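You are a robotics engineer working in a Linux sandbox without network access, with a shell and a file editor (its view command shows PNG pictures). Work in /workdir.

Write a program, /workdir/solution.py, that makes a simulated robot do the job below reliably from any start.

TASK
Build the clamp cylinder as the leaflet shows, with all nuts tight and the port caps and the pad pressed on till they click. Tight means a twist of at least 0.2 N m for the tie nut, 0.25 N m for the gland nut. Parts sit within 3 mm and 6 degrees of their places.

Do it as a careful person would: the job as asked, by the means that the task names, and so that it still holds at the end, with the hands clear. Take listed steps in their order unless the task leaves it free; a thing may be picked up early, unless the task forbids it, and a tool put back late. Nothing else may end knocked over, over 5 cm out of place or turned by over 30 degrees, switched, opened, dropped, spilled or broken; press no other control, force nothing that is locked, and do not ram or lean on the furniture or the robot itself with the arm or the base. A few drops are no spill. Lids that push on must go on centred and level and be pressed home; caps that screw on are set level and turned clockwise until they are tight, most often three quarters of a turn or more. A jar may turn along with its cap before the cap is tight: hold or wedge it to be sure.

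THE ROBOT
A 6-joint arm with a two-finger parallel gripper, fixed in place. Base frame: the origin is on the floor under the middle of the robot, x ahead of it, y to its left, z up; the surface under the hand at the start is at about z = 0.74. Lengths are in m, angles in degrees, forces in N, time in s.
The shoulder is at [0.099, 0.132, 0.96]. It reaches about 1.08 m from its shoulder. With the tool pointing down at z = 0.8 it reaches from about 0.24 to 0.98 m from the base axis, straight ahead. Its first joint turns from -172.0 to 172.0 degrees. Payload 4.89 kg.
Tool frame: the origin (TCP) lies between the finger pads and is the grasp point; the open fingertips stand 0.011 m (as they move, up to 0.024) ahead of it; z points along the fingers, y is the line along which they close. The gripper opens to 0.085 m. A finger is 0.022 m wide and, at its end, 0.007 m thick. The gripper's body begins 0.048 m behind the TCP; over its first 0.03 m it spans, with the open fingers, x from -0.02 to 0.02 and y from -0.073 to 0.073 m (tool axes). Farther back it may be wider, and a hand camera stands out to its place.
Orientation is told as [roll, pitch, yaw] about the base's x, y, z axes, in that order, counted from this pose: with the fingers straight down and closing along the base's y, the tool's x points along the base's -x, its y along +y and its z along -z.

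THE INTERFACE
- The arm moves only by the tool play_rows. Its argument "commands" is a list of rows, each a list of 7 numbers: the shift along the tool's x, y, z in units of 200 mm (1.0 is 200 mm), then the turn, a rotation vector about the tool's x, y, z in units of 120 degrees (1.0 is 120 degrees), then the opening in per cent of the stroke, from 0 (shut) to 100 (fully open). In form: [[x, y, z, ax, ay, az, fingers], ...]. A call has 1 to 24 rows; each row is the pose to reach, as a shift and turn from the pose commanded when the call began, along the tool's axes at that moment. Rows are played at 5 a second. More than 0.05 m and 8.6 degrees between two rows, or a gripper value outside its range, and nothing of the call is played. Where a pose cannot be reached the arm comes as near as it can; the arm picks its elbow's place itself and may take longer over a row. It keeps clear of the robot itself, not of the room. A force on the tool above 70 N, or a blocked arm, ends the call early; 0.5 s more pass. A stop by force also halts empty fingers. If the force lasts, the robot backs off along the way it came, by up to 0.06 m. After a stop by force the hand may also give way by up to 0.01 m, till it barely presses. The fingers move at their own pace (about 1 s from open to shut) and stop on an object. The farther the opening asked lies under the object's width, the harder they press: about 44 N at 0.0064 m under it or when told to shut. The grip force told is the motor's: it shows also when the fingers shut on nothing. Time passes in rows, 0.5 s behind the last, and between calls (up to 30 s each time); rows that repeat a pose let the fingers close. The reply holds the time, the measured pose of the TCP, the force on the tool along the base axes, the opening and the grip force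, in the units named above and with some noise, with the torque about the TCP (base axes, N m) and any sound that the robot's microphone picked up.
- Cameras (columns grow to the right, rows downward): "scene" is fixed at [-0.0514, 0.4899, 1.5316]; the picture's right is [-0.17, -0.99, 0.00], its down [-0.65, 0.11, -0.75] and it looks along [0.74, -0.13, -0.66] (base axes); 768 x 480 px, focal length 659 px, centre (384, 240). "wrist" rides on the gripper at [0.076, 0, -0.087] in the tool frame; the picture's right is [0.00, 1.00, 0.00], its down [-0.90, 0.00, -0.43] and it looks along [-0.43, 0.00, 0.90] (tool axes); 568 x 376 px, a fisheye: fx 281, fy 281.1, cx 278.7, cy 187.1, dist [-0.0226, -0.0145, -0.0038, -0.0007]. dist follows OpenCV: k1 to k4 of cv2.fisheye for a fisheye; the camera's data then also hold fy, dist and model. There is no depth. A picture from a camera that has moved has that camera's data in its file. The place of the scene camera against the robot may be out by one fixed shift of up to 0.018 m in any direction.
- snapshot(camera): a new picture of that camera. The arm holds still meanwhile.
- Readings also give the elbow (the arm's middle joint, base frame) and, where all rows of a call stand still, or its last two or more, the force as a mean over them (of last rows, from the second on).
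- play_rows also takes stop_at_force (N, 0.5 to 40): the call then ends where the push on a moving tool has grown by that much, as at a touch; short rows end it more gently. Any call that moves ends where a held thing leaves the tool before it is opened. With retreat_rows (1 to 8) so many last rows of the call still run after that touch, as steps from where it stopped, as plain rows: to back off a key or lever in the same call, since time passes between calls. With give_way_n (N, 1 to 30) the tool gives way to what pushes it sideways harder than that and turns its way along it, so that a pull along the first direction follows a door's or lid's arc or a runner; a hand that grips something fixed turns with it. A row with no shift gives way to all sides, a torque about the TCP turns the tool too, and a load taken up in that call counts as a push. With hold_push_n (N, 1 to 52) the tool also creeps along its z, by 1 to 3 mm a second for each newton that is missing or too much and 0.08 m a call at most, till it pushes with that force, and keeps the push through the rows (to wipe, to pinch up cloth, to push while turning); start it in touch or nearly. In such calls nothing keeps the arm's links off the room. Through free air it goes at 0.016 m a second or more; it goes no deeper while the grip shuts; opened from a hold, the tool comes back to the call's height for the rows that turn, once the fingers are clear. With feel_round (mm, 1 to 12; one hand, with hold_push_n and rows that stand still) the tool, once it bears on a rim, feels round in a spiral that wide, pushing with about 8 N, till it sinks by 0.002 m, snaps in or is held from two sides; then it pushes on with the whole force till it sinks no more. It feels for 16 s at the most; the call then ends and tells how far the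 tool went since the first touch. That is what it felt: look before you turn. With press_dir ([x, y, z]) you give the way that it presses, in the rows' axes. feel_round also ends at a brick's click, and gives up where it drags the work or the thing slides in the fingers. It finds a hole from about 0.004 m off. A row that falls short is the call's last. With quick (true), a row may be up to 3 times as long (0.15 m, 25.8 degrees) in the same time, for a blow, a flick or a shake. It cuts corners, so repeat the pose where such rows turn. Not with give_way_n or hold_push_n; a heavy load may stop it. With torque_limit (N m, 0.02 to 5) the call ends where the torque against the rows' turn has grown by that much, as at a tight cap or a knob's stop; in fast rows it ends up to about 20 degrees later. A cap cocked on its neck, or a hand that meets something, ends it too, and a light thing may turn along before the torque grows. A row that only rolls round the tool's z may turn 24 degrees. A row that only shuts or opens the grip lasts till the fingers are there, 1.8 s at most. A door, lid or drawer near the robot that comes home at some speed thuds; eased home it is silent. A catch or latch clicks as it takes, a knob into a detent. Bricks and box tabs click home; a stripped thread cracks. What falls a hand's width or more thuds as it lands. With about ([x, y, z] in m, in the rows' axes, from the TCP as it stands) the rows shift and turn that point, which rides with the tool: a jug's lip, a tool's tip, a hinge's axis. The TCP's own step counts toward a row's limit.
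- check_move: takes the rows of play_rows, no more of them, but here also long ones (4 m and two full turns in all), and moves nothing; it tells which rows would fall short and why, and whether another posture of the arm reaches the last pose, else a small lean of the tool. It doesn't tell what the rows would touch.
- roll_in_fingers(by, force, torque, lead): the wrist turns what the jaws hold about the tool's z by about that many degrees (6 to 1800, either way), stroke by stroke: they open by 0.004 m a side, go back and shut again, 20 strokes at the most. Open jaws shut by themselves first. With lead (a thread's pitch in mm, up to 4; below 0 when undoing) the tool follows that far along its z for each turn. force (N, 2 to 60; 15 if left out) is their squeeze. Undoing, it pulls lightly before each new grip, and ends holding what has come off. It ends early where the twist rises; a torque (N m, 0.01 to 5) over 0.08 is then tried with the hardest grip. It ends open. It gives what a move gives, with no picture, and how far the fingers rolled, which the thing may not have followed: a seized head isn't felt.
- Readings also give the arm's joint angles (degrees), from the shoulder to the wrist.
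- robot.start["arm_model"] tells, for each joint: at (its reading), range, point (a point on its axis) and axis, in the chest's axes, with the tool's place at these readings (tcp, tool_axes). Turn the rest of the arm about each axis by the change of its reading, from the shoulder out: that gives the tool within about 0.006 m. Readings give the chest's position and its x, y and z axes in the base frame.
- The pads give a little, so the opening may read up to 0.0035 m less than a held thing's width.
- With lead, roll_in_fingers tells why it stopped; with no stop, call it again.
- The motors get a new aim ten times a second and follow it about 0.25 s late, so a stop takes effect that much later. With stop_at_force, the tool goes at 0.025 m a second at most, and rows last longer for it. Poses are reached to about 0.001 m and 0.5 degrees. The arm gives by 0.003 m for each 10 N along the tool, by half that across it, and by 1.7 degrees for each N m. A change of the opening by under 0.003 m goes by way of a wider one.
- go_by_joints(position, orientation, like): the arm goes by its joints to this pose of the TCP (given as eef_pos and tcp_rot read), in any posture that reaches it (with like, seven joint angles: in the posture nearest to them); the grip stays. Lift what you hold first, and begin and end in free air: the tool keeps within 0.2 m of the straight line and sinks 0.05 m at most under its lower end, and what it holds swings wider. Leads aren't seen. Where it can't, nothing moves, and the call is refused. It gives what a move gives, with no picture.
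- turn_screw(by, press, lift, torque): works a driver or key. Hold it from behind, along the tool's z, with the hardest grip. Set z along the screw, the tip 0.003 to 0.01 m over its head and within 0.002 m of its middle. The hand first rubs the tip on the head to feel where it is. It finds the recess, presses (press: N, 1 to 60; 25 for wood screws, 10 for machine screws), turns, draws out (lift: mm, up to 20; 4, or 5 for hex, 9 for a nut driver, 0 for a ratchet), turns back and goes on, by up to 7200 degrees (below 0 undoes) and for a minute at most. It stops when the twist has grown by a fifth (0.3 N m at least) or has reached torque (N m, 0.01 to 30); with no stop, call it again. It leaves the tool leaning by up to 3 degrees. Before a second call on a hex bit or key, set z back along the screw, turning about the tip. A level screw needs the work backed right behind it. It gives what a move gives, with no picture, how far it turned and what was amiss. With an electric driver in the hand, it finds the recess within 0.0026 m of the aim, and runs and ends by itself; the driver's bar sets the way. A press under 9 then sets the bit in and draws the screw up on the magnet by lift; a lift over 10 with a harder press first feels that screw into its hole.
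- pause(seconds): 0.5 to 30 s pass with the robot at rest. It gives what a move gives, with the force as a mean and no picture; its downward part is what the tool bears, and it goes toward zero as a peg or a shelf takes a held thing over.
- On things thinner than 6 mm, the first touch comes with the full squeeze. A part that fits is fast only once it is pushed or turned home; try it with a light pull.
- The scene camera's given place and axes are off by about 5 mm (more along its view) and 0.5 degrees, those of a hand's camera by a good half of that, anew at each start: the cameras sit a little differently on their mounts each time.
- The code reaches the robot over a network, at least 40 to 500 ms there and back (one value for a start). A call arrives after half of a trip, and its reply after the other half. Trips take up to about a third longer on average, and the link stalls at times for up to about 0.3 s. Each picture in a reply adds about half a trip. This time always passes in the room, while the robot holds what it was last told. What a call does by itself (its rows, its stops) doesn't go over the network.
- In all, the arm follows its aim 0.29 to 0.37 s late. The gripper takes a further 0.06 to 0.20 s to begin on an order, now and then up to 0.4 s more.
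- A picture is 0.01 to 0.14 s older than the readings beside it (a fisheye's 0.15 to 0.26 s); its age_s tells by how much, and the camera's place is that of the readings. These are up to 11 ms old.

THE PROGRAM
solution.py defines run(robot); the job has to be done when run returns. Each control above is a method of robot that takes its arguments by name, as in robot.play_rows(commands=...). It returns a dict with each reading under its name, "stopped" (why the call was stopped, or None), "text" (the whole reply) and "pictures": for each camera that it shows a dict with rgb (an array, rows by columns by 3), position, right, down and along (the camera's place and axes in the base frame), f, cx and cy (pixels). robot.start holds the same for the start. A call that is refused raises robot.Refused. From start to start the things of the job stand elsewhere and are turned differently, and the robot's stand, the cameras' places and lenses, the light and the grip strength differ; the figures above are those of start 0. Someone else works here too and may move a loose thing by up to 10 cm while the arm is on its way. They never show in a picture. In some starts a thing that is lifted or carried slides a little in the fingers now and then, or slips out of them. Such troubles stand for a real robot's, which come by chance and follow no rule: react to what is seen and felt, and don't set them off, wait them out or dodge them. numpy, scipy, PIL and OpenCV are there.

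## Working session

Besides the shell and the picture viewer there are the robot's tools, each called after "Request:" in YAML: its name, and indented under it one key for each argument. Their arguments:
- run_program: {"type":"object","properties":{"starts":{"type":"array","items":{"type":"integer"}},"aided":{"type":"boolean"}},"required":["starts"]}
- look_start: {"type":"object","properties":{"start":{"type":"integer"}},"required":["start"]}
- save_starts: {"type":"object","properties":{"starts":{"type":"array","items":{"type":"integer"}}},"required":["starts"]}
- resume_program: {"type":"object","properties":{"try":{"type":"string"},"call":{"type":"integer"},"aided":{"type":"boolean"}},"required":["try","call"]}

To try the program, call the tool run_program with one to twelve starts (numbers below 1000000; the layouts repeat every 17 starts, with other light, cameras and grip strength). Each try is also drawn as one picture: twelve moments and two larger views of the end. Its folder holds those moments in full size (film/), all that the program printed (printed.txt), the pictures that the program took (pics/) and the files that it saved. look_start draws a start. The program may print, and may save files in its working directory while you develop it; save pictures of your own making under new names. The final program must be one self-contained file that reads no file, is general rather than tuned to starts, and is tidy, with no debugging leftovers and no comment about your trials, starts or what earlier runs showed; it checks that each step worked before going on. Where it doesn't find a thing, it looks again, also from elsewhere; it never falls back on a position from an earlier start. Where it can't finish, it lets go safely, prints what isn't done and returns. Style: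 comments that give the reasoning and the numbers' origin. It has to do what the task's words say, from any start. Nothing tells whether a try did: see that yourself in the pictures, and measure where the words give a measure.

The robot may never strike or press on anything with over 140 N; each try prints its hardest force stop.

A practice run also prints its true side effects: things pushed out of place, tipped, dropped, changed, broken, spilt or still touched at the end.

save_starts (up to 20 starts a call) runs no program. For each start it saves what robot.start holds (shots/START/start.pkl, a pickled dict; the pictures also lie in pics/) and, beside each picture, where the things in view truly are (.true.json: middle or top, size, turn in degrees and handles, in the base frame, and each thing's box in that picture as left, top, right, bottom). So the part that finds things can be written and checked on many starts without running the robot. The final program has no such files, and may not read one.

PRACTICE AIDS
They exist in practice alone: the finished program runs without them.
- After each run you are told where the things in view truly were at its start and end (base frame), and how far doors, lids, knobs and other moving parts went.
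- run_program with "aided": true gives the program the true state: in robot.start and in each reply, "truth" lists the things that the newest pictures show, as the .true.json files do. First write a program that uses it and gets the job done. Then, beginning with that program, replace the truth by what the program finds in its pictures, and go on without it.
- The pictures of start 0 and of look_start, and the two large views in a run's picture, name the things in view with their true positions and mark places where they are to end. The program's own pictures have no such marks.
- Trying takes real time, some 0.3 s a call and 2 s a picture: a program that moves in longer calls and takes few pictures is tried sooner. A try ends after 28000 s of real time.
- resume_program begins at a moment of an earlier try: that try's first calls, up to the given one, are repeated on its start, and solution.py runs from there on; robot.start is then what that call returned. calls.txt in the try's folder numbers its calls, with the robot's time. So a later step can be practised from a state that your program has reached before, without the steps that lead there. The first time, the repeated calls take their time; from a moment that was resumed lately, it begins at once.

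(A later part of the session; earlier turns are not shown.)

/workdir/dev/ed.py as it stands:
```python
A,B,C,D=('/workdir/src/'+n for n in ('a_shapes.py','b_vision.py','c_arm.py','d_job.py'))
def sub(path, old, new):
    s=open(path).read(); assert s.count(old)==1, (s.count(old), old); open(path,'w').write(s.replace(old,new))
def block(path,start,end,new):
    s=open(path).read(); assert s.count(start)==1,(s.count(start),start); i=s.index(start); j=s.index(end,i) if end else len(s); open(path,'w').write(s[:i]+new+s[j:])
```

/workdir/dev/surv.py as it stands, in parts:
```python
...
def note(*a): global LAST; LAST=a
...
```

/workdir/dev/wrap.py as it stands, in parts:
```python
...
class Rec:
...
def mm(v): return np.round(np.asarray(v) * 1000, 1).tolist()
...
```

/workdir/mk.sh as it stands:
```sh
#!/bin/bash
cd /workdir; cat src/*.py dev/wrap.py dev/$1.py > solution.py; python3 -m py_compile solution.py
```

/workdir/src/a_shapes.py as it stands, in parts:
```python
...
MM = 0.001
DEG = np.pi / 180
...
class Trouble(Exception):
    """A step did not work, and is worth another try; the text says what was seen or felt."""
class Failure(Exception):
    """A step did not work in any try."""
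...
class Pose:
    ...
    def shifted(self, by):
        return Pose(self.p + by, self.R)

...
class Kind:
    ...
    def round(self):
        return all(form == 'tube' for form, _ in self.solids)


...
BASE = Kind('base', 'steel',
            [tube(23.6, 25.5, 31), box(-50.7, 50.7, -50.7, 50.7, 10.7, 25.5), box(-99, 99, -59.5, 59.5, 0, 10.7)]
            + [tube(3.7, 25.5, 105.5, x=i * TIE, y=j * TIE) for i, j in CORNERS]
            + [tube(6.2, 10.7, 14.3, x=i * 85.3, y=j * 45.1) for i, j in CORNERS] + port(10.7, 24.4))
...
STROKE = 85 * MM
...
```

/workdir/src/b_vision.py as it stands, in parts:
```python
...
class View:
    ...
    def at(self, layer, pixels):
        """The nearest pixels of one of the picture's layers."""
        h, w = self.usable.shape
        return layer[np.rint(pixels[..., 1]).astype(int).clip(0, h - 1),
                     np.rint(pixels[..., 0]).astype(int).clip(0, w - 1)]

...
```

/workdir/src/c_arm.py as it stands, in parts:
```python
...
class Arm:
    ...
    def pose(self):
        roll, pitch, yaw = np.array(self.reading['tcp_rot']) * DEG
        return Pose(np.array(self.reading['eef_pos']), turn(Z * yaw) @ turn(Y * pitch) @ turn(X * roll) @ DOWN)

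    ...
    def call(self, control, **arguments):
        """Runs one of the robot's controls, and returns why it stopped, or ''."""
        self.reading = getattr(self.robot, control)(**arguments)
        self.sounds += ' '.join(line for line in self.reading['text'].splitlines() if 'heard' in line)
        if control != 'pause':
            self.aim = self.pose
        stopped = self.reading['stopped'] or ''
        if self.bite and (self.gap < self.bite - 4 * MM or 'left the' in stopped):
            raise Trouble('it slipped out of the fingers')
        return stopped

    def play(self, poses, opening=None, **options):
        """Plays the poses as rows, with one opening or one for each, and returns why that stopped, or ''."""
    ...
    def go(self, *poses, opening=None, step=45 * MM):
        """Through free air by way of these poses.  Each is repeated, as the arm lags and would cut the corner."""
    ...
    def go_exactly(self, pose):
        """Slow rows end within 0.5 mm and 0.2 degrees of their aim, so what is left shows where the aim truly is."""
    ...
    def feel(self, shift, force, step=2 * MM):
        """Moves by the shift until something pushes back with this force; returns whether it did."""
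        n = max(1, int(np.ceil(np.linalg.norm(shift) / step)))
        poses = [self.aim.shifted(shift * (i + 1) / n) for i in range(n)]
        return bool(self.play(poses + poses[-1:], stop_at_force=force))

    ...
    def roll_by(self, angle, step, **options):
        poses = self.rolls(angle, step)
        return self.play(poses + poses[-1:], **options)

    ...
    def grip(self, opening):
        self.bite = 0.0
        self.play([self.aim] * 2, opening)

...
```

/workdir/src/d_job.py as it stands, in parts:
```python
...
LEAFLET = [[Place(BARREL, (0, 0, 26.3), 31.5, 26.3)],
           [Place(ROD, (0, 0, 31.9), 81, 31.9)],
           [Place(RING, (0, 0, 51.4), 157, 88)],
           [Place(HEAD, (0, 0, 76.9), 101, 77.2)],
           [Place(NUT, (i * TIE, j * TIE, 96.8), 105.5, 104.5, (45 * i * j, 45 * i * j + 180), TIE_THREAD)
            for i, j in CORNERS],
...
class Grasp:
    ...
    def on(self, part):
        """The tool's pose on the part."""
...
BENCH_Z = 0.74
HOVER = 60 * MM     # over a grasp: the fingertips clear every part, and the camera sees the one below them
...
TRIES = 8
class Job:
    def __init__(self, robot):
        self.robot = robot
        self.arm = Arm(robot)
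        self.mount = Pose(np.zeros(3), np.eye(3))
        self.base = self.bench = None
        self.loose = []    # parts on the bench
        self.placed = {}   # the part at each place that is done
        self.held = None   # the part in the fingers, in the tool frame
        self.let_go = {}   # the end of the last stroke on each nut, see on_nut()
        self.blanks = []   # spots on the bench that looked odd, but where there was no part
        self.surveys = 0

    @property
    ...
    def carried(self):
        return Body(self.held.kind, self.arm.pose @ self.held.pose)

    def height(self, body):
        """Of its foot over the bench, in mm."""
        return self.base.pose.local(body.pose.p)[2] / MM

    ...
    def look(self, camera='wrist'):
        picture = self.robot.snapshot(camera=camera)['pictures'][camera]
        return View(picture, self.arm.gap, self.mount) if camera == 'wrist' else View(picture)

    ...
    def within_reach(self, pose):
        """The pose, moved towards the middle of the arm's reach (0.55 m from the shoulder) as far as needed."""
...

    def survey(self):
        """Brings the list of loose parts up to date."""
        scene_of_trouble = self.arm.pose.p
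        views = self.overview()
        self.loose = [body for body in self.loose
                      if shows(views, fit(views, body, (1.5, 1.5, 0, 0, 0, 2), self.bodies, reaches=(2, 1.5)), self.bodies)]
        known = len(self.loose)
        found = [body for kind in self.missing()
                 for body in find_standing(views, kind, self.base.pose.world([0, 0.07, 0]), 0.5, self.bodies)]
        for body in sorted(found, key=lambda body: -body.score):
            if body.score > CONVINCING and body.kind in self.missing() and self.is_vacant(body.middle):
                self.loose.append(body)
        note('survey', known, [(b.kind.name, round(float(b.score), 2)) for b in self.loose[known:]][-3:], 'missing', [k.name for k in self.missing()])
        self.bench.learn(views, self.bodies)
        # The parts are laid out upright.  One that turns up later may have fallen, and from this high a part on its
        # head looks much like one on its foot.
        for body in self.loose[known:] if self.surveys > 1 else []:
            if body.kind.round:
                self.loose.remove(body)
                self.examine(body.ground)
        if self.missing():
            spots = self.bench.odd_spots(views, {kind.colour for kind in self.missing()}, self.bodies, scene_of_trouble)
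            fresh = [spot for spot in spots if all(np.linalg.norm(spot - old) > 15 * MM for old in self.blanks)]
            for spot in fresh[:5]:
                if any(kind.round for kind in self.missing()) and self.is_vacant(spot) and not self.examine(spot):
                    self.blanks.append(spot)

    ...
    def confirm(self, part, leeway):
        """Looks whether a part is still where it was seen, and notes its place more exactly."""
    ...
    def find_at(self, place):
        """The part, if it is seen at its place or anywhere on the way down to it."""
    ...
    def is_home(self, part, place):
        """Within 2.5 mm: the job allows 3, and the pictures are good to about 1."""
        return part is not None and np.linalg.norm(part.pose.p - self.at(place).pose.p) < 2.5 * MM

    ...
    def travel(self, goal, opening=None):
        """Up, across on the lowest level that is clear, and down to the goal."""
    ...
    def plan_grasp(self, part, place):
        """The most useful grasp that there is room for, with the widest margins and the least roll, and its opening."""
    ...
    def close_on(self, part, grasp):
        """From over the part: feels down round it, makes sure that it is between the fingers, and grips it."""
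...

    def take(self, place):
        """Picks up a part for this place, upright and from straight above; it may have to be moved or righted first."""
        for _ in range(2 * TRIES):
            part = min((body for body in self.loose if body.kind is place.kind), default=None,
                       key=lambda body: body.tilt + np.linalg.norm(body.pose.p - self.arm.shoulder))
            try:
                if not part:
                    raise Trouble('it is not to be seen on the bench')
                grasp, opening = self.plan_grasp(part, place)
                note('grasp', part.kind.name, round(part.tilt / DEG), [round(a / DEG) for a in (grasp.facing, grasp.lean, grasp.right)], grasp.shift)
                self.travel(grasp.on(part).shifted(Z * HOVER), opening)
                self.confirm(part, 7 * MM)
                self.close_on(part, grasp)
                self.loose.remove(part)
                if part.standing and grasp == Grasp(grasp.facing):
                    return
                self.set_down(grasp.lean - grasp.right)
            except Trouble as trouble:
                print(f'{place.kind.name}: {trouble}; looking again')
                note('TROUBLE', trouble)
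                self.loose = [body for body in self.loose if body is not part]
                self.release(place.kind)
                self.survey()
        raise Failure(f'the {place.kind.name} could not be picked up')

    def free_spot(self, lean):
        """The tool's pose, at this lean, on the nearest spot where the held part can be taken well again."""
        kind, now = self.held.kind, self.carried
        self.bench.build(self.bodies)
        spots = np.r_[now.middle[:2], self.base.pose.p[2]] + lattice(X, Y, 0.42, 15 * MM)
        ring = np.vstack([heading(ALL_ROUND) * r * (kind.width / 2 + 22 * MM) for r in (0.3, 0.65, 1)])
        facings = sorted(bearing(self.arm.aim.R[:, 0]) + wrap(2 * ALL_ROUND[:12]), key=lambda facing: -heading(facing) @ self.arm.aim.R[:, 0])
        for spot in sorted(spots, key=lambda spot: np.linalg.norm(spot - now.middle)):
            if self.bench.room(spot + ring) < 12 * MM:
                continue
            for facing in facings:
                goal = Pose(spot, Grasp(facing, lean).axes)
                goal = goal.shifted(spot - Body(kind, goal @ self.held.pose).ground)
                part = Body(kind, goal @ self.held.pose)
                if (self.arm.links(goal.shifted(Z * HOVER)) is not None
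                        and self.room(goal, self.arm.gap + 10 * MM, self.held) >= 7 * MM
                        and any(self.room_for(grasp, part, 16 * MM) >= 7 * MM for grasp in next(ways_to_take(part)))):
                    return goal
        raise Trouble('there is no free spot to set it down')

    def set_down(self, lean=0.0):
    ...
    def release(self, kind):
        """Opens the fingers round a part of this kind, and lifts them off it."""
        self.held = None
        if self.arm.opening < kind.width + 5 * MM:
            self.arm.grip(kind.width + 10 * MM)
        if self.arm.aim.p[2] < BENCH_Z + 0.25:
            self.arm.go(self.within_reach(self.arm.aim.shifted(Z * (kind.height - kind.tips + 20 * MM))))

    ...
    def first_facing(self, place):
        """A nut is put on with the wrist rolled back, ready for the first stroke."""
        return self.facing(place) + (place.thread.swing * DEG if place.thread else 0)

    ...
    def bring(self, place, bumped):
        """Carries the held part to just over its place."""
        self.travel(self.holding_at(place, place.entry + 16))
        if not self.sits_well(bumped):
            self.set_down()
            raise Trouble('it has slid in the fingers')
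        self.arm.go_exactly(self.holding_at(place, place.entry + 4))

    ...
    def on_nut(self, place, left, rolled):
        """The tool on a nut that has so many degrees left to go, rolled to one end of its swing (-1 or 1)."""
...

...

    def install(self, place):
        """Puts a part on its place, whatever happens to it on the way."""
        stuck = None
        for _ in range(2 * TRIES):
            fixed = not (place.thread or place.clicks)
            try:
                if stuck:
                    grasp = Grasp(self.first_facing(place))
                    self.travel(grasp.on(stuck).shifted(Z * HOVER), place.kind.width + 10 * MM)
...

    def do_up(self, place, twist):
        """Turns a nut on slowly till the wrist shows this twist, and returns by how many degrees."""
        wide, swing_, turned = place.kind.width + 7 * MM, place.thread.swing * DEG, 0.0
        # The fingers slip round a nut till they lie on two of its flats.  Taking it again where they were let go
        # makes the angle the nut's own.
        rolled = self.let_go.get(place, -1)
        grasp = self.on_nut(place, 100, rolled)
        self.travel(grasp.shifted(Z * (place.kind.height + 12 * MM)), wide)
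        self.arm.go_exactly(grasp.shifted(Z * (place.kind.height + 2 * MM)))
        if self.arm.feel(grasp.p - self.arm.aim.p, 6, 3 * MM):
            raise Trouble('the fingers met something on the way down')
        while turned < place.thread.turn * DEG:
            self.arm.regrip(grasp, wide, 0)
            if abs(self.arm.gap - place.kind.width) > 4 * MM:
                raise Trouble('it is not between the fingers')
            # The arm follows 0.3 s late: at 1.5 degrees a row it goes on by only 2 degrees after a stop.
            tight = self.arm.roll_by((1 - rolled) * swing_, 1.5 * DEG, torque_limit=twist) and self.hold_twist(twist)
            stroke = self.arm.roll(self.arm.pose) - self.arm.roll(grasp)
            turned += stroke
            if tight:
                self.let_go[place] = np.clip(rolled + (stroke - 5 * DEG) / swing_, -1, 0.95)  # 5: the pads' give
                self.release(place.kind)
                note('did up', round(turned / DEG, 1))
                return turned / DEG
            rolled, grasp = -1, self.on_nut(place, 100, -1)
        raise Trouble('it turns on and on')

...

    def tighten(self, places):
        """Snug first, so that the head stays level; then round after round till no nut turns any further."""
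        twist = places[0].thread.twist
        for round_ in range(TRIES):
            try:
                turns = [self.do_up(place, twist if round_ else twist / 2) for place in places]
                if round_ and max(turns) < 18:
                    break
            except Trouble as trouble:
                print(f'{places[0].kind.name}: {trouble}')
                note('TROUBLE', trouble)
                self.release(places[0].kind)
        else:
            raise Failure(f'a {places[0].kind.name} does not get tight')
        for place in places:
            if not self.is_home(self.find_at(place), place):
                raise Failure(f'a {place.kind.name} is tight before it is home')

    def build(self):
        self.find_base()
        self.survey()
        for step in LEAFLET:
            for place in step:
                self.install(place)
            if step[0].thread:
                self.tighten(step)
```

View /workdir/v/a.png

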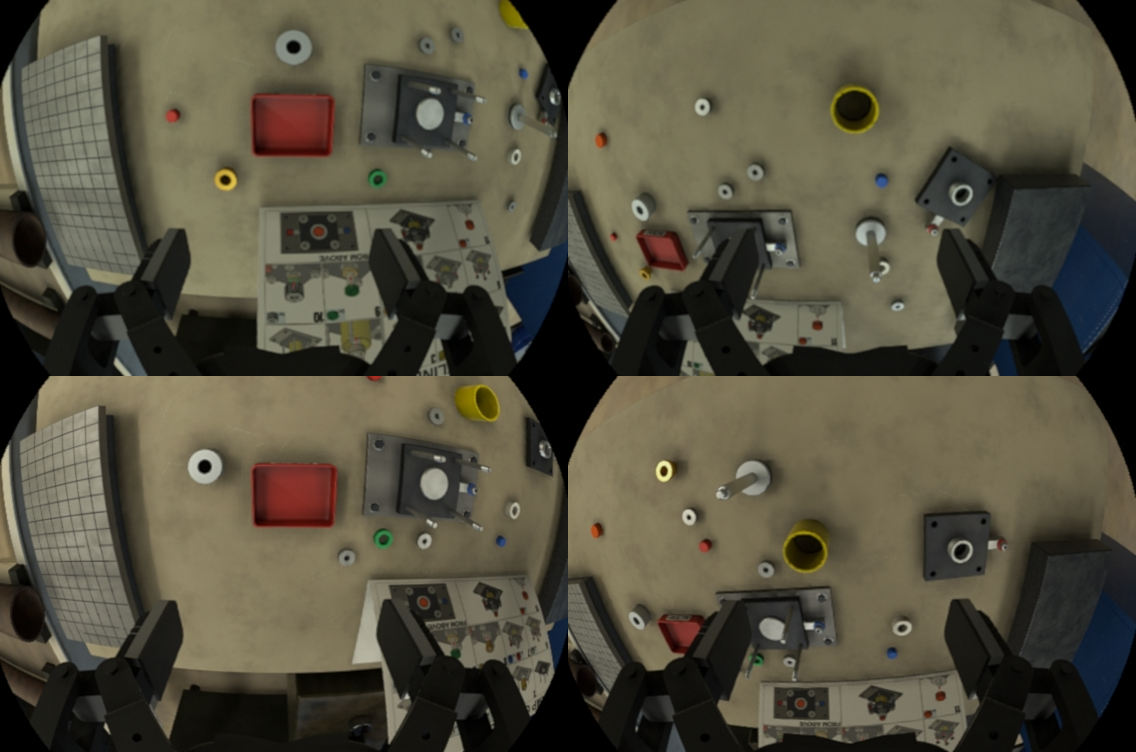

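```bash
cd /workdir && cat > /tmp/e.py <<'EOF'
exec(open('/workdir/dev/ed.py').read())
sub(C,'''        self.reading = getattr(self.robot, control)(**arguments)
''','''        try:
            self.reading = getattr(self.robot, control)(**arguments)
        except self.robot.Refused as refusal:
            raise Trouble(f'the robot refused a move ({refusal})') from refusal
''')
sub(D,'''    def survey(self):
        """Brings the list of loose parts up to date."""
        scene_of_trouble = self.arm.pose.p
''','''    def survey(self):
        """Brings the list of loose parts up to date."""
        last_place = self.arm.pose.p  # a part that has just slipped out is likely to be near
''')
sub(D,"self.bodies, scene_of_trouble)","self.bodies, last_place)")
block(D,"    def take(self, place):","    def free_spot(self",'''    def take(self, place):
        """Picks up a part for this place, upright and from straight above; it may have to be moved or righted first."""
        for _ in range(TRIES):
            part = min((body for body in self.loose if body.kind is place.kind), default=None,
                       key=lambda body: body.tilt + np.linalg.norm(body.pose.p - self.arm.shoulder))
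            if not part:
                raise Trouble('it is not to be seen on the bench')
            try:
                grasp, opening = self.plan_grasp(part, place)
                note('grasp', part.kind.name, round(part.tilt / DEG), [round(a / DEG) for a in (grasp.facing, grasp.lean, grasp.right)], grasp.shift)
                self.travel(grasp.on(part).shifted(Z * HOVER), opening)
                self.confirm(part, 7 * MM)
                self.close_on(part, grasp)
            finally:
                self.loose.remove(part)  # it is in the fingers now, or else it has to be looked for afresh
            if part.standing and grasp == Grasp(grasp.facing):
                return
            self.set_down(grasp.lean - grasp.right)
        raise Trouble('it does not come to stand upright')

''')
block(D,"    def install(self, place):","    def do_up(self",'''    def put_on(self, place, stuck):
        """One try: takes a part from the bench, or the one that is stuck short of its place, and fits it."""
        if stuck:
            grasp = Grasp(self.first_facing(place))
            self.travel(grasp.on(stuck).shifted(Z * HOVER), place.kind.width + 10 * MM)
            self.close_on(stuck, grasp)
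        else:
            bumped = bool(self.held)
            if not self.held:
                self.take(place)
            self.bring(place, bumped)
        (self.screw if place.thread else self.press if place.clicks else self.lower)(place)

    def install(self, place):
        """Puts a part on its place, whatever happens to it on the way."""
        stuck = None
        for _ in range(2 * TRIES):
            fitted = attempt(place.kind, self.put_on, place, stuck)
            stuck = None
            if not fitted and self.lift_off(place):
                continue
            try:
                over_place = np.linalg.norm((self.arm.pose.p - self.at(place).pose.p)[:2]) < 30 * MM
                self.release(place.kind)
                stuck = self.find_at(place) if over_place else None
                if not stuck:
                    self.survey()
                # A nut is still short of home here.  A plain part that has slid home by itself is as good as fitted.
                elif fitted if place.thread else self.is_home(stuck, place) and (fitted or not place.clicks):
                    self.placed[place] = self.at(place)
                    return
            except Trouble as trouble:
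                report(place.kind, trouble)
        raise Failure(f'the {place.kind.name} would not go on')

    def lift_off(self, place):
        """After a trouble: whether the part is still in the fingers, and has come up clear of its place."""
        if not (self.held and self.carried.standing):
            return False
        try:
            self.arm.play([self.arm.aim] * 2)
            rise = place.entry + 10 - self.height(self.carried)
            return rise < 0 or not self.arm.feel(Z * rise * MM, 12, 3 * MM)
        except Trouble:
            return False

''')
block(D,"    def tighten(self, places):",None,'''    def tighten(self, places):
        """Snug first, so that the head stays level; then round after round till no nut turns any further."""
        kind, twist = places[0].kind, places[0].thread.twist
        for round_ in range(TRIES):
            try:
                turns = [self.do_up(place, twist if round_ else twist / 2) for place in places]
                if round_ and max(turns) < 18 and all(self.is_home(self.find_at(place), place) for place in places):
                    return
            except Trouble as trouble:
                report(kind, trouble)
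                attempt(kind, self.release, kind)
        raise Failure(f'a {kind.name} does not get tight on its seat')

    def build(self):
        if not any(attempt(BASE, self.find_base) for _ in range(3)):
            raise Failure('the base was not found')
        attempt(BASE, self.survey)
        for step in LEAFLET:
            for place in step:
                self.install(place)
            if step[0].thread:
                self.tighten(step)
            self.steps_done += 1
        # The caps and the pad are the only parts that a later touch could have taken off again.
        for place in [place for place in self.placed if place.clicks]:
            if not self.is_home(self.find_at(place), place):
                del self.placed[place]
                self.install(place)

    def stand_clear(self):
        """Sets down what the fingers may still hold, and lifts the open hand well over everything."""
        if self.held:
            kind = self.held.kind
            if not attempt(kind, self.set_down):
                self.release(kind)
        up = self.within_reach(self.arm.aim.shifted(Z * max(0, BENCH_Z + 0.3 - self.arm.aim.p[2])))
        self.arm.go(up)
        self.arm.grip(STROKE)


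def report(kind, trouble):
    print(f'{kind.name}: {trouble}')
    note('TROUBLE', trouble)


def attempt(kind, action, *arguments):
    """Does something to a part of this kind, and returns whether that went without trouble."""
    try:
        action(*arguments)
    except Trouble as trouble:
        report(kind, trouble)
        return False
    return True


def run(robot):
    job = Job(robot)
    try:
        job.build()
        print('The clamp cylinder is built: all nuts are tight, and the caps and the pad have clicked on.')
    except (Trouble, Failure) as reason:
        left = [kind.name for step in LEAFLET[job.steps_done:] for kind in dict.fromkeys(p.kind for p in step)]
        print(f'Stopped, as {reason}.  Not done: {", ".join(left) or "the last check"}.')
    attempt(BASE, job.stand_clear)
''')
sub(D,'''        self.surveys = 0
''','''        self.surveys = self.steps_done = 0
''')
EOF
python3 /tmp/e.py && cat > dev/full.py <<'EOF'
def true_nuts(j,tag=''):
    if j.robot.start.get('truth') is None: return
    j.robot.snapshot(camera='wrist'); T=j.robot.truth
    t=min((t for t in T if 'nut' in t['name']),key=lambda t:np.linalg.norm((t['centre']-j.arm.pose.p)[:2]))
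    note('true',tag,t['yaw'],t['centre'][2],'tool',j.arm.reading['tcp_rot'][2],'T',j.arm.reading['ft_torque'][2],'gap',mm(j.arm.gap))
class Dev(Job):
    def hold_twist(self,twist):
        true_nuts(self,'stop'); r=Job.hold_twist(self,twist); true_nuts(self,'held %s'%r); return r
def strip(j):
    for place in (LEAFLET[4][0], LEAFLET[8][0]):
        note('STRIP TEST', place.kind.name)
        wide=place.kind.width+7*MM; grasp=j.on_nut(place,0,-1)
        j.travel(grasp.shifted(Z*0.06),wide); j.arm.go_exactly(grasp.shifted(Z*0.03)); j.arm.go_exactly(grasp); j.arm.grip(0); j.arm.sounds=''
        for k in range(30):
            j.arm.roll_by(1*DEG if k<10 else 3*DEG,0.5*DEG); true_nuts(j,'strip')
            if j.arm.sounds: break
        j.release(place.kind); j.find_at(place)
def run(robot):
    r=Rec(robot); r.cap=3000; j=Dev(r); r.job=j
    try:
        j.build(); print('DONE', round(r.t), 's', r.n, 'calls')
        if os.getcwd().endswith(('start3','start8')): strip(j)
    except (Trouble, Failure) as e:
        print('FAILED',e); r.cap=1e9; j.look(); j.look('scene')
    r.cap=1e9; j.stand_clear()
EOF
./mk.sh full
```

```text
(no output)
```

```bash
cd /workdir && cat > /tmp/e.py <<'EOF'
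exec(open('/workdir/dev/ed.py').read())
sub(D,'''        """After a trouble: whether the part is still in the fingers, and has come up clear of its place."""
        if not (self.held and self.carried.standing):
''','''        """After a trouble: whether the part still hangs straight in the fingers, and has come up clear of its place."""
        if not self.held or self.held.tilt < 170 * DEG:
''')
EOF
python3 /tmp/e.py && ./mk.sh full
```

```text
(no output)
```

Request:
run_program:
  starts: [3,8,13,0]
  aided: true

```text
start 3: the program ran to its end; ended at 2612 s after 1393 calls; force stops 0; side effects: none; picture: runs/017_start3/film.png
truly, at the start (base frame, m): cylinder barrel middle [0.252, 0.429, 0.767], turned 0.0 degrees; piston rod middle [0.317, 0.33, 0.802], turned 151.0 degrees; stop ring middle [0.117, 0.595, 0.748], turned -28.0 degrees; cylinder head middle [0.019, 0.452, 0.757], turned -179.0 degrees; gland bush middle [0.459, 0.291, 0.752], turned -139.0 degrees; wiper middle [0.393, 0.664, 0.745], turned 109.0 degrees; tie nut middle [0.435, 0.371, 0.748], turned -56.0 degrees; tie nut middle [0.324, 0.469, 0.748], turned -72.0 degrees; tie nut middle [0.45, 0.693, 0.748], turned -100.0 degrees; tie nut middle [0.323, 0.664, 0.748], turned -15.0 degrees; port cap middle [0.133, 0.66, 0.747], turned 3.0 degrees; port cap middle [0.421, 0.423, 0.747], turned -30.0 degrees; gland nut middle [0.644, 0.557, 0.756], turned 67.0 degrees; clamp pad middle [0.7, 0.358, 0.748], turned -171.0 degrees; scrap tray middle [0.53, 0.6, 0.754], turned 0.0 degrees
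truly, at the end (base frame, m): cylinder barrel middle [0.33, 0.57, 0.793], turned 45.0 degrees; piston rod middle [0.33, 0.57, 0.835], turned -146.0 degrees; cylinder head middle [0.348, 0.569, 0.834], turned 0.0 degrees; tie nut middle [0.291, 0.531, 0.844], turned -90.0 degrees; tie nut middle [0.369, 0.609, 0.844], turned -96.0 degrees; tie nut middle [0.291, 0.609, 0.844], turned 5.0 degrees; tie nut middle [0.369, 0.531, 0.844], turned 165.0 degrees; port cap middle [0.254, 0.57, 0.776], turned -69.0 degrees; port cap middle [0.407, 0.569, 0.847], turned 24.0 degrees; gland nut middle [0.331, 0.569, 0.859], turned 167.0 degrees; clamp pad middle [0.33, 0.57, 0.896], turned -96.0 degrees; scrap tray middle [0.53, 0.6, 0.754], turned 0.0 degrees; leaflet middle [0.196, 0.831, 0.873], turned 0.0 degrees
piston rod: it slipped out of the fingers
DONE 2435 s 1246 calls

start 8: the program ran to its end; ended at 1290 s after 609 calls; force stops 0; side effects: none; picture: runs/017_start8/film.png
truly, at the start (base frame, m): cylinder barrel middle [0.263, 0.621, 0.767], turned -132.0 degrees; piston rod middle [0.252, 0.723, 0.802], turned 131.0 degrees; stop ring middle [0.112, 0.781, 0.748], turned 49.0 degrees; cylinder head middle [0.117, 0.56, 0.757], turned -97.0 degrees; gland bush middle [0.71, 0.569, 0.752], turned 94.0 degrees; wiper middle [0.504, 0.564, 0.745], turned 98.0 degrees; tie nut middle [0.433, 0.434, 0.748], turned -17.0 degrees; tie nut middle [0.209, 0.539, 0.748], turned -73.0 degrees; tie nut middle [0.776, 0.592, 0.748], turned -11.0 degrees; tie nut middle [0.761, 0.671, 0.748], turned 148.0 degrees; port cap middle [0.13, 0.704, 0.747], turned 56.0 degrees; port cap middle [0.578, 0.585, 0.747], turned -55.0 degrees; gland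 nut middle [0.572, 0.374, 0.756], turned 154.0 degrees; clamp pad middle [0.384, 0.787, 0.748], turned -178.0 degrees
truly, at the end (base frame, m): cylinder barrel middle [0.43, 0.67, 0.793], turned -102.0 degrees; piston rod middle [0.431, 0.67, 0.835], turned 162.0 degrees; cylinder head middle [0.447, 0.67, 0.834], turned 0.0 degrees; gland bush middle [0.71, 0.569, 0.752], turned 94.0 degrees; wiper middle [0.504, 0.564, 0.745], turned 98.0 degrees; tie nut middle [0.469, 0.709, 0.845], turned -24.0 degrees; tie nut middle [0.391, 0.631, 0.845], turned -83.0 degrees; tie nut middle [0.469, 0.631, 0.846], turned 98.0 degrees; tie nut middle [0.667, 0.726, 0.751], turned -118.0 degrees; port cap middle [0.13, 0.704, 0.747], turned 56.0 degrees; port cap middle [0.578, 0.585, 0.747], turned -55.0 degrees; gland nut middle [0.572, 0.374, 0.756], turned 154.0 degrees; clamp pad middle [0.384, 0.787, 0.748], turned -178.0 degrees; scrap tray middle [0.632, 0.709, 0.754], turned 6.0 degrees; leaflet middle [0.483, 0.925, 0.873], turned -2.0 degrees
tie nut: it is no longer where it was seen
tie nut: it slipped out of the fingers
tie nut: there is no room for the fingers
tie nut: there is no room for the fingers
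tie nut: there is no room for the fingers
tie nut: there is no room for the fingers
tie nut: there is no room for the fingers
tie nut: there is no room for the fingers
tie nut: there is no room for the fingers
tie nut: there is no room for the fingers
tie nut: there is no room for the fingers
tie nut: there is no room for the fingers
tie nut: there is no room for the fingers
tie nut: there is no room for the fingers
tie nut: there is no room for the fingers
tie nut: there is no room for the fingers
tie nut: there is no room for the fingers
FAILED the tie nut would not go on

start 13: the program ran to its end; ended at 1972 s after 956 calls; force stops 0; side effects: none; picture: runs/017_start13/film.png
truly, at the start (base frame, m): cylinder barrel middle [0.177, 0.346, 0.767], turned -135.0 degrees; piston rod middle [0.154, 0.549, 0.802], turned 20.0 degrees; stop ring middle [0.134, 0.629, 0.748], turned -75.0 degrees; cylinder head middle [0.023, 0.492, 0.757], turned 62.0 degrees; gland bush middle [0.675, 0.679, 0.752], turned -114.0 degrees; wiper middle [0.444, 0.683, 0.745], turned 15.0 degrees; tie nut middle [0.093, 0.741, 0.748], turned 141.0 degrees; tie nut middle [0.398, 0.33, 0.748], turned 144.0 degrees; tie nut middle [0.326, 0.438, 0.748], turned -45.0 degrees; tie nut middle [0.385, 0.469, 0.748], turned -11.0 degrees; port cap middle [0.138, 0.461, 0.747], turned 179.0 degrees; port cap middle [0.751, 0.584, 0.747], turned 34.0 degrees; gland nut middle [0.58, 0.495, 0.756], turned -15.0 degrees; clamp pad middle [0.673, 0.351, 0.748], turned 142.0 degrees
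truly, at the end (base frame, m): cylinder barrel middle [0.38, 0.57, 0.793], turned -90.0 degrees; cylinder head middle [0.398, 0.569, 0.834], turned 0.0 degrees; tie nut middle [0.341, 0.609, 0.844], turned -172.0 degrees; tie nut middle [0.341, 0.531, 0.844], turned 131.0 degrees; tie nut middle [0.419, 0.609, 0.845], turned 37.0 degrees; tie nut middle [0.419, 0.531, 0.844], turned -67.0 degrees; port cap middle [0.304, 0.57, 0.776], turned -81.0 degrees; port cap middle [0.457, 0.569, 0.847], turned 3.0 degrees; gland nut middle [0.381, 0.569, 0.859], turned 144.0 degrees; clamp pad middle [0.381, 0.57, 0.896], turned -143.0 degrees; leaflet middle [0.417, 0.826, 0.873], turned 1.0 degrees; scrap tray middle [0.58, 0.6, 0.754], turned 0.0 degrees
blue port cap: it has slid in the fingers
blue port cap: it has slid in the fingers
blue port cap: it has slid in the fingers
gland bush: it slipped out of the fingers
DONE 1969 s 954 calls

start 0: the program ran to its end; ended at 1892 s after 884 calls; force stops 0; side effects: none; picture: runs/017_start0/film.png
truly, at the start (base frame, m): cylinder barrel middle [0.538, 0.715, 0.767], turned -56.0 degrees; piston rod middle [0.618, 0.312, 0.802], turned 96.0 degrees; stop ring middle [0.48, 0.367, 0.748], turned 134.0 degrees; cylinder head middle [0.678, 0.541, 0.757], turned -50.0 degrees; gland bush middle [0.758, 0.02, 0.752], turned -40.0 degrees; wiper middle [0.699, 0.222, 0.745], turned 161.0 degrees; tie nut middle [0.526, 0.487, 0.748], turned -128.0 degrees; tie nut middle [0.63, 0.458, 0.748], turned -46.0 degrees; tie nut middle [0.945, 0.074, 0.748], turned 120.0 degrees; tie nut middle [0.52, 0.408, 0.748], turned 148.0 degrees; port cap middle [0.479, 0.537, 0.747], turned 31.0 degrees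; port cap middle [0.814, 0.447, 0.747], turned 78.0 degrees; gland nut middle [0.945, -0.022, 0.756], turned 70.0 degrees; clamp pad middle [0.887, 0.365, 0.748], turned -18.0 degrees
truly, at the end (base frame, m): cylinder barrel middle [0.743, 0.346, 0.793], turned -131.0 degrees; piston rod middle [0.742, 0.347, 0.835], turned 125.0 degrees; cylinder head middle [0.754, 0.334, 0.834], turned -45.0 degrees; tie nut middle [0.798, 0.347, 0.844], turned -122.0 degrees; tie nut middle [0.742, 0.291, 0.844], turned 11.0 degrees; tie nut middle [0.742, 0.402, 0.844], turned -107.0 degrees; tie nut middle [0.687, 0.347, 0.844], turned 89.0 degrees; port cap middle [0.689, 0.4, 0.776], turned 119.0 degrees; port cap middle [0.796, 0.292, 0.847], turned -131.0 degrees; gland nut middle [0.742, 0.346, 0.859], turned -123.0 degrees; clamp pad middle [0.742, 0.347, 0.896], turned -32.0 degrees; leaflet middle [0.908, 0.554, 0.873], turned -45.0 degrees; scrap tray middle [0.905, 0.226, 0.754], turned -45.0 degrees
blue port cap: it has slid in the fingers
blue port cap: it has slid in the fingers
DONE 1889 s 882 calls
```

```bash
cd /workdir; grep "#" runs/017_start8/trace.txt | grep -v "fits" | cut -c1-220 | sed -n 1,75p
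```

```text
   # base [429.8, 670.3, 739.7] 0.55 0.5 0.53
   # survey 0 [('stop ring', 0.45), ('blue port cap', 0.45), ('tie nut', 0.43)] missing []
   # grasp barrel 0 [240, 0, 0] 0
   # confirm barrel [0.3, 0.1, 0.0] 0.64 0.97 1.0
   # confirm barrel [0.1, 0.0, 0.0] 0.6 0.91 1.0
   # in hand [-0.0, 0.3, -0.2] 0.66
   # find_at barrel [-0.2, -0.2, 25.5] 0.72 0.97
   # grasp piston rod 0 [240, 0, 0] 0
   # confirm piston rod [0.8, 0.6, 0.0] 0.64 0.95 1.0
   # confirm piston rod [-0.3, 0.3, 0.0] 0.63 0.95 1.0
   # in hand [0.0, 0.2, -1.7] 0.61
   # find_at piston rod [-0.4, 0.8, 31.6] 0.45 0.62
   # grasp stop ring 0 [330, 0, 0] 0
   # confirm stop ring [0.8, 1.4, 0.0] 0.71 0.96 1.0
   # confirm stop ring [0.1, -0.5, 0.0] 0.63 0.96 1.0
   # in hand [0.1, 0.4, -0.1] 0.57
   # find_at stop ring [-0.9, -0.2, 51.7] 0.62 0.89
   # grasp head 0 [195, 0, 0] 0
   # confirm head [-0.1, 1.6, 0.0] 0.65 0.96 1.0
   # confirm head [-0.0, -0.1, 0.0] 0.64 0.96 1.0
   # in hand [-1.0, 0.4, 0.0] 0.61
   # find_at head [-0.3, 0.0, 76.8] 0.61 0.95
   # grasp tie nut 0 [210, 0, 0] 0
   # confirm tie nut [0.1, 1.7, 0.0] 0.55 0.96 1.0
   # confirm tie nut [-0.1, 0.2, 0.0] 0.54 0.96 1.0
   # in hand [-0.2, 0.3, -0.9] 0.56
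   # find_at tie nut [39.2, 39.1, 97.8] 0.69 0.96
   # grasp tie nut 0 [210, 0, 0] 0
   # confirm tie nut [0.5, 0.8, 0.0] 0.57 0.96 1.0
   # confirm tie nut [-0.2, -0.1, 0.0] 0.59 0.96 1.0
   # in hand [-0.2, 0.0, -0.6] 0.54
   # find_at tie nut [-39.2, -38.9, 96.9] 0.51 0.96
   # grasp tie nut 0 [210, 12, 0] 0
   # confirm tie nut [1.1, -0.2, 0.0] 0.61 0.96 1.0
   # confirm tie nut [-0.0, -0.3, 0.0] 0.04 0.0 1.0
   # TROUBLE it is no longer where it was seen
   # survey 7 [('tie nut', 0.48)] missing []
   # examined [-362.1, 139.9] tie nut tilt 0 at [-362.2, 139.7, 7.7] score 0.55 close 0.44 colour 0.99
   # grasp tie nut 0 [210, 0, 0] 0
   # confirm tie nut [0.3, -0.5, 0.0] 0.58 0.96 1.0
   # confirm tie nut [-0.3, -0.2, 0.0] 0.59 0.96 1.0
   # in hand [-0.2, -0.7, -1.1] 0.51
   # find_at tie nut [-38.6, 39.0, 98.0] 0.73 0.96
   # grasp tie nut 0 [210, 20, 0] 0
   # confirm tie nut [0.3, -0.2, 0.0] 0.63 0.96 1.0
   # confirm tie nut [0.2, 0.0, 0.0] 0.64 0.96 1.0
   # examined [-226.3, 60.3] tie nut tilt 0 at [-226.9, 60.5, 7.7] score 0.56 close 0.50 colour 0.99
   # grasp tie nut 0 [210, 0, 0] 0
   # confirm tie nut [0.0, -0.0, 0.0] 0.6 0.96 1.0
   # confirm tie nut [0.0, 0.0, 0.0] 0.6 0.96 1.0
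   # TROUBLE it slipped out of the fingers
   # survey 6 [('tie nut', 0.52)] missing []
   # examined [-236.4, -55.7] tie nut tilt 0 at [-236.6, -55.7, 7.7] score 0.54 close 0.39 colour 0.99
   # TROUBLE there is no room for the fingers
   # survey 6 [('tie nut', 0.53)] missing []
   # examined [-236.6, -56.1] tie nut tilt 0 at [-236.4, -55.8, 7.7] score 0.54 close 0.39 colour 0.99
   # TROUBLE there is no room for the fingers
   # survey 6 [('tie nut', 0.56)] missing []
   # examined [-236.2, -56.1] tie nut tilt 0 at [-236.4, -55.7, 7.7] score 0.54 close 0.34 colour 0.99
   # TROUBLE there is no room for the fingers
   # survey 6 [('tie nut', 0.5)] missing []
   # examined [-236.4, -55.7] tie nut tilt 0 at [-236.6, -55.5, 7.7] score 0.53 close 0.41 colour 0.99
   # TROUBLE there is no room for the fingers
   # survey 6 [('tie nut', 0.53)] missing []
   # examined [-236.8, -56.4] tie nut tilt 0 at [-236.3, -55.8, 7.7] score 0.53 close 0.39 colour 0.99
   # TROUBLE there is no room for the fingers
   # survey 6 [('tie nut', 0.53)] missing []
   # examined [-236.8, -55.9] tie nut tilt 0 at [-236.4, -55.8, 7.7] score 0.55 close 0.35 colour 0.99
   # TROUBLE there is no room for the fingers
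   # survey 6 [('tie nut', 0.52)] missing []
   # examined [-237.2, -55.9] tie nut tilt 0 at [-236.4, -55.8, 7.7] score 0.53 close 0.38 colour 0.99
   # TROUBLE there is no room for the fingers
   # survey 6 [('tie nut', 0.51)] missing []
   # examined [-236.5, -56.5] tie nut tilt 0 at [-236.6, -55.7, 7.7] score 0.54 close 0.41 colour 0.99
   # TROUBLE there is no room for the fingers
```

```bash
cd /workdir && grep "#" runs/017_start3/trace.txt | grep -v "fits\|confirm\|grasp" | cut -c1-170 | sed -n 1,220p
```

```text
   # base [330.5, 569.6, 739.8] 0.56 0.44 0.49
   # survey 0 [('tie nut', 0.47), ('blue port cap', 0.47), ('tie nut', 0.47)] missing []
   # in hand [0.8, -0.3, -0.8] 0.64
   # find_at barrel [0.3, 0.2, 26.3] 0.64 0.97
   # TROUBLE it slipped out of the fingers
   # survey 12 [('piston rod', 0.43)] missing []
   # examined [11.2, 240.1] piston rod tilt 0 at [11.9, 240.0, 50.0] score 0.52 close 0.40 colour 0.98
   # in hand [0.1, -0.4, -0.1] 0.6
   # find_at piston rod [0.0, 0.5, 32.3] 0.42 0.65
   # in hand [0.2, -0.4, -1.0] 0.54
   # find_at stop ring [0.2, -0.1, 51.7] 0.64 0.89
   # in hand [0.0, 0.5, 3.6] 0.53
   # find_at head [-0.2, 0.2, 76.9] 0.58 0.95
   # in hand [0.2, -0.2, 0.8] 0.56
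   # find_at tie nut [39.4, 39.1, 98.1] 0.71 0.96
   # examined [7.5, 115.9] tie nut tilt 0 at [7.0, 116.1, 7.7] score 0.55 close 0.48 colour 0.99
   # in hand [-0.1, -0.0, -0.3] 0.52
   # find_at tie nut [-38.4, -39.9, 97.4] 0.53 0.96
   # examined [85.0, -107.4] tie nut tilt 0 at [83.7, -107.5, 7.7] score 0.61 close 0.51 colour 0.99
   # in hand [0.0, 0.4, -0.4] 0.48
   # find_at tie nut [-38.7, 39.3, 98.4] 0.71 0.96
   # in hand [0.2, 0.6, 0.3] 0.52
   # find_at tie nut [39.0, -39.1, 97.9] 0.61 0.96
   # true stop -89.0 0.844 tool 53.6 T -0.01 gap 25.6
   # true held True -91.0 0.844 tool 50.5 T 0.19 gap 25.6
   # did up 294.7
   # true stop 38.0 0.845 tool 89.1 T -0.06 gap 25.5
   # true held True 37.0 0.845 tool 88.4 T 0.16 gap 25.5
   # did up 136.6
   # true stop -162.0 0.845 tool 130.3 T -0.13 gap 23.7
   # true held True -167.0 0.845 tool 124.9 T 0.21 gap 23.7
   # did up 309.5
   # true stop 83.0 0.845 tool 105.4 T -0.09 gap 24.5
   # true held True 82.0 0.845 tool 103.7 T 0.18 gap 24.5
   # did up 331.6
   # true stop -91.0 0.844 tool 65.2 T -0.08 gap 23.8
   # true held True -91.0 0.844 tool 63.6 T 0.37 gap 24.4
   # did up 111.6
   # true stop -21.0 0.845 tool 0.2 T -0.05 gap 24.0
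   # true held False -29.0 0.845 tool -8.2 T 0.23 gap 24.5
   # true stop -30.0 0.845 tool 81.4 T 0.0 gap 24.1
   # true held True -35.0 0.845 tool 75.9 T 0.32 gap 24.5
   # did up 130.7
   # true stop 177.0 0.844 tool 108.2 T 0.01 gap 23.9
   # true held True 176.0 0.844 tool 107.4 T 0.31 gap 24.5
   # did up 22.4
   # true stop 35.0 0.844 tool 100.6 T -0.07 gap 24.4
   # true held True 34.0 0.844 tool 98.8 T 0.33 gap 24.4
   # did up 129.4
   # true stop -91.0 0.844 tool 64.9 T -0.1 gap 23.8
   # true held True -91.0 0.844 tool 64.4 T 0.31 gap 24.4
   # did up 4.4
   # true stop -62.0 0.845 tool 48.9 T -0.07 gap 23.7
   # true held False -70.0 0.845 tool 40.6 T 0.24 gap 24.4
   # true stop -70.0 0.845 tool 86.2 T -0.03 gap 23.6
   # true held True -71.0 0.845 tool 84.5 T 0.31 gap 24.4
   # did up 61.1
   # true stop 176.0 0.844 tool 107.2 T -0.1 gap 24.2
   # true held True 173.0 0.844 tool 103.3 T 0.31 gap 24.5
   # did up 9.2
   # true stop 30.0 0.844 tool 96.1 T -0.12 gap 24.0
   # true held False 23.0 0.844 tool 87.9 T 0.19 gap 24.6
   # true stop 23.0 0.844 tool 179.1 T -0.08 gap 23.9
   # true held True 21.0 0.844 tool 175.7 T 0.32 gap 24.4
   # did up 35.3
   # true stop -91.0 0.844 tool 65.2 T -0.11 gap 24.1
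   # true held True -91.0 0.844 tool 63.8 T 0.35 gap 24.3
   # did up 5.3
   # true stop -75.0 0.845 tool 80.7 T -0.07 gap 24.1
   # true held False -83.0 0.845 tool 72.2 T 0.21 gap 24.3
   # true stop -83.0 0.845 tool 72.1 T 0.0 gap 24.2
   # true held True -85.0 0.845 tool 70.2 T 0.32 gap 24.2
   # did up 52.2
   # true stop 172.0 0.844 tool 104.0 T -0.09 gap 24.0
   # true held True 168.0 0.844 tool 97.8 T 0.32 gap 24.6
   # did up 10.4
   # true stop 21.0 0.844 tool 176.9 T -0.01 gap 23.9
   # true held True 18.0 0.844 tool 172.7 T 0.31 gap 24.7
   # did up 7.9
   # true stop -91.0 0.844 tool 64.8 T 0.03 gap 24.2
   # true held True -91.0 0.844 tool 63.6 T 0.34 gap 24.2
   # did up 5.4
   # true stop -85.0 0.845 tool 71.5 T -0.1 gap 23.8
   # true held False -90.0 0.845 tool 63.1 T 0.24 gap 24.7
   # true stop -91.0 0.845 tool 65.3 T -0.02 gap 23.8
   # true held True -92.0 0.845 tool 63.7 T 0.34 gap 24.3
   # did up 53.3
   # true stop 168.0 0.844 tool 99.2 T -0.07 gap 24.0
   # true held True 166.0 0.844 tool 96.2 T 0.32 gap 24.6
   # did up 6.5
   # true stop 18.0 0.844 tool 174.6 T -0.06 gap 24.0
   # true held False 15.0 0.844 tool 166.2 T 0.24 gap 24.9
   # true stop 14.0 0.844 tool 170.4 T -0.07 gap 24.1
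   # true held False 11.0 0.844 tool 162.1 T 0.25 gap 24.7
   # true stop 11.0 0.844 tool 167.1 T -0.04 gap 24.1
   # true held False 8.0 0.844 tool 158.7 T 0.29 gap 24.6
   # true stop 8.0 0.844 tool 163.4 T 0.04 gap 24.5
   # true held False 6.0 0.844 tool 154.7 T 0.28 gap 25.0
   # true stop 6.0 0.844 tool 161.0 T 0.0 gap 24.4
   # true held True 5.0 0.844 tool 160.6 T 0.33 gap 24.4
   # did up 156.2
   # true stop -91.0 0.844 tool 65.1 T 0.0 gap 24.3
   # true held True -91.0 0.844 tool 64.2 T 0.36 gap 24.4
   # did up 4.4
   # true stop -92.0 0.845 tool 64.8 T -0.06 gap 23.9
   # true held True -96.0 0.844 tool 58.8 T 0.31 gap 24.3
   # did up 9.7
   # true stop 166.0 0.844 tool 97.3 T -0.02 gap 24.5
   # true held True 165.0 0.844 tool 94.6 T 0.32 gap 24.5
   # did up 6.8
   # true stop 5.0 0.844 tool 161.6 T -0.07 gap 24.1
   # true held True 5.0 0.844 tool 159.9 T 0.32 gap 24.5
   # did up 5.5
   # find_at tie nut [39.5, 39.1, 97.6] 0.71 0.96
   # find_at tie nut [-38.5, -38.9, 97.0] 0.53 0.96
   # find_at tie nut [-39.3, 39.4, 97.8] 0.71 0.96
   # find_at tie nut [38.8, -39.0, 96.9] 0.57 0.96
   # in hand [0.0, -0.3, -0.7] 0.32
   # find_at blue port cap [76.2, -0.3, 28.8] 0.4 0.97
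   # in hand [0.0, -0.3, 1.6] 0.42
   # find_at red port cap [-76.6, 1.3, 99.1] 0.5 0.95
   # in hand [0.2, -0.2, 1.6] 0.53
   # find_at gland bush [-0.4, 0.7, 96.2] 0.6 0.97
   # in hand [0.2, -0.1, 0.2] 0.55
   # find_at wiper [0.3, 0.7, 119.1] 0.51 0.9
   # in hand [-0.3, 0.9, 2.9] 0.5
   # find_at gland nut [-0.9, 1.3, 106.6] 0.66 0.96
   # true stop -177.0 0.859 tool 140.1 T -0.03 gap 46.1
   # true held True -177.0 0.859 tool 139.9 T 0.19 gap 46.1
   # did up 550.1
   # true stop 174.0 0.859 tool 117.0 T -0.35 gap 45.1
   # true held True 173.0 0.859 tool 115.4 T 0.48 gap 45.1
   # did up 29.4
   # true stop 173.0 0.859 tool 116.7 T -0.29 gap 45.4
   # true held True 173.0 0.859 tool 115.8 T 0.39 gap 45.4
   # did up 4.7
   # find_at gland nut [-0.9, 1.3, 104.5] 0.68 0.96
   # in hand [0.1, -0.2, 0.5] 0.49
   # find_at clamp pad [-0.1, 0.4, 148.4] 0.58 0.56
   # find_at blue port cap [76.2, -0.7, 29.0] 0.47 0.97
   # find_at red port cap [-76.6, 1.1, 99.4] 0.51 0.92
   # find_at clamp pad [0.0, 0.7, 148.8] 0.59 0.58
   # STRIP TEST tie nut
   # true strip -91.0 0.844 tool 104.6 T 0.24 gap 25.4
   # true strip -91.0 0.844 tool 103.9 T 0.25 gap 25.4
   # true strip -91.0 0.844 tool 102.6 T 0.27 gap 25.4
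   # true strip -91.0 0.844 tool 101.5 T 0.26 gap 25.4
   # true strip -91.0 0.844 tool 100.7 T 0.25 gap 25.6
   # true strip -91.0 0.844 tool 99.6 T 0.19 gap 25.6
   # true strip -91.0 0.844 tool 98.5 T 0.27 gap 25.6
   # true strip -91.0 0.844 tool 97.7 T 0.19 gap 25.6
   # true strip -91.0 0.844 tool 96.9 T 0.25 gap 25.6
   # true strip -91.0 0.844 tool 95.6 T 0.16 gap 25.6
   # true strip -91.0 0.844 tool 92.6 T 0.14 gap 25.9
   # true strip -91.0 0.844 tool 89.6 T 0.09 gap 25.9
   # true strip -91.0 0.844 tool 86.4 T 0.08 gap 25.9
   # true strip -91.0 0.844 tool 83.3 T 0.11 gap 25.7
   # true strip -91.0 0.844 tool 80.2 T 0.04 gap 25.7
   # true strip -91.0 0.844 tool 77.0 T -0.08 gap 25.0
   # true strip -91.0 0.844 tool 74.2 T -0.07 gap 25.0
   # true strip -91.0 0.844 tool 70.9 T -0.14 gap 24.2
   # true strip -91.0 0.844 tool 68.3 T 0.01 gap 23.8
   # true strip -91.0 0.844 tool 65.6 T 0.22 gap 23.8
   # true strip -91.0 0.844 tool 62.7 T 0.31 gap 24.6
   # true strip -91.0 0.844 tool 59.6 T 0.26 gap 25.3
   # true strip -91.0 0.844 tool 56.7 T 0.27 gap 25.3
   # true strip -91.0 0.844 tool 53.7 T 0.13 gap 25.7
   # true strip -91.0 0.844 tool 50.5 T 0.11 gap 25.7
   # true strip -91.0 0.844 tool 47.5 T 0.12 gap 26.3
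   # true strip -91.0 0.844 tool 44.5 T 0.06 gap 26.3
   # true strip -91.0 0.844 tool 41.2 T 0.08 gap 26.3
   # true strip -91.0 0.844 tool 38.1 T 0.0 gap 25.5
   # true strip -91.0 0.844 tool 35.2 T -0.08 gap 25.5
   # find_at tie nut [39.5, 39.2, 97.7] 0.7 0.96
   # STRIP TEST gland nut
   # true strip 173.0 0.859 tool -150.7 T 0.03 gap 45.6
   # true strip 173.0 0.859 tool -151.5 T 0.08 gap 45.2
   # true strip 173.0 0.859 tool -152.2 T 0.2 gap 45.2
   # true strip 172.0 0.859 tool -153.2 T 0.32 gap 45.2
   # true strip 172.0 0.859 tool -154.5 T 0.26 gap 45.2
   # true strip 172.0 0.859 tool -155.0 T 0.31 gap 45.2
   # true strip 172.0 0.859 tool -155.9 T 0.39 gap 45.2
   # true strip 171.0 0.859 tool -156.8 T 0.35 gap 45.2
   # true strip 170.0 0.859 tool -157.8 T 0.41 gap 45.2
   # true strip 170.0 0.859 tool -158.8 T 0.43 gap 45.2
   # true strip 169.0 0.859 tool -162.2 T 0.31 gap 45.3
   # true strip 169.0 0.859 tool -165.3 T 0.24 gap 45.9
   # true strip 169.0 0.859 tool -168.2 T 0.2 gap 45.9
   # true strip 169.0 0.859 tool -171.5 T 0.18 gap 45.9
   # true strip 169.0 0.859 tool -174.8 T 0.07 gap 45.4
   # true strip 169.0 0.859 tool -177.5 T 0.02 gap 44.9
   # true strip 169.0 0.859 tool 179.7 T 0.23 gap 44.9
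   # true strip 168.0 0.859 tool 177.0 T 0.35 gap 45.8
   # true strip 168.0 0.859 tool 173.7 T 0.32 gap 45.8
   # true strip 168.0 0.859 tool 170.4 T 0.25 gap 45.9
   # true strip 168.0 0.859 tool 167.8 T 0.15 gap 45.9
   # true strip 168.0 0.859 tool 164.7 T 0.17 gap 45.9
   # true strip 168.0 0.859 tool 161.2 T -0.09 gap 45.6
   # true strip 168.0 0.859 tool 158.4 T 0.12 gap 45.3
   # true strip 168.0 0.859 tool 155.9 T 0.26 gap 45.3
   # true strip 167.0 0.859 tool 152.8 T 0.36 gap 45.8
   # true strip 167.0 0.859 tool 149.9 T 0.27 gap 45.8
   # true strip 167.0 0.859 tool 146.8 T 0.28 gap 46.0
   # true strip 167.0 0.859 tool 143.3 T 0.13 gap 46.0
   # true strip 167.0 0.859 tool 140.3 T 0.18 gap 46.0
   # find_at gland nut [-0.8, 1.4, 104.7] 0.61 0.88
```

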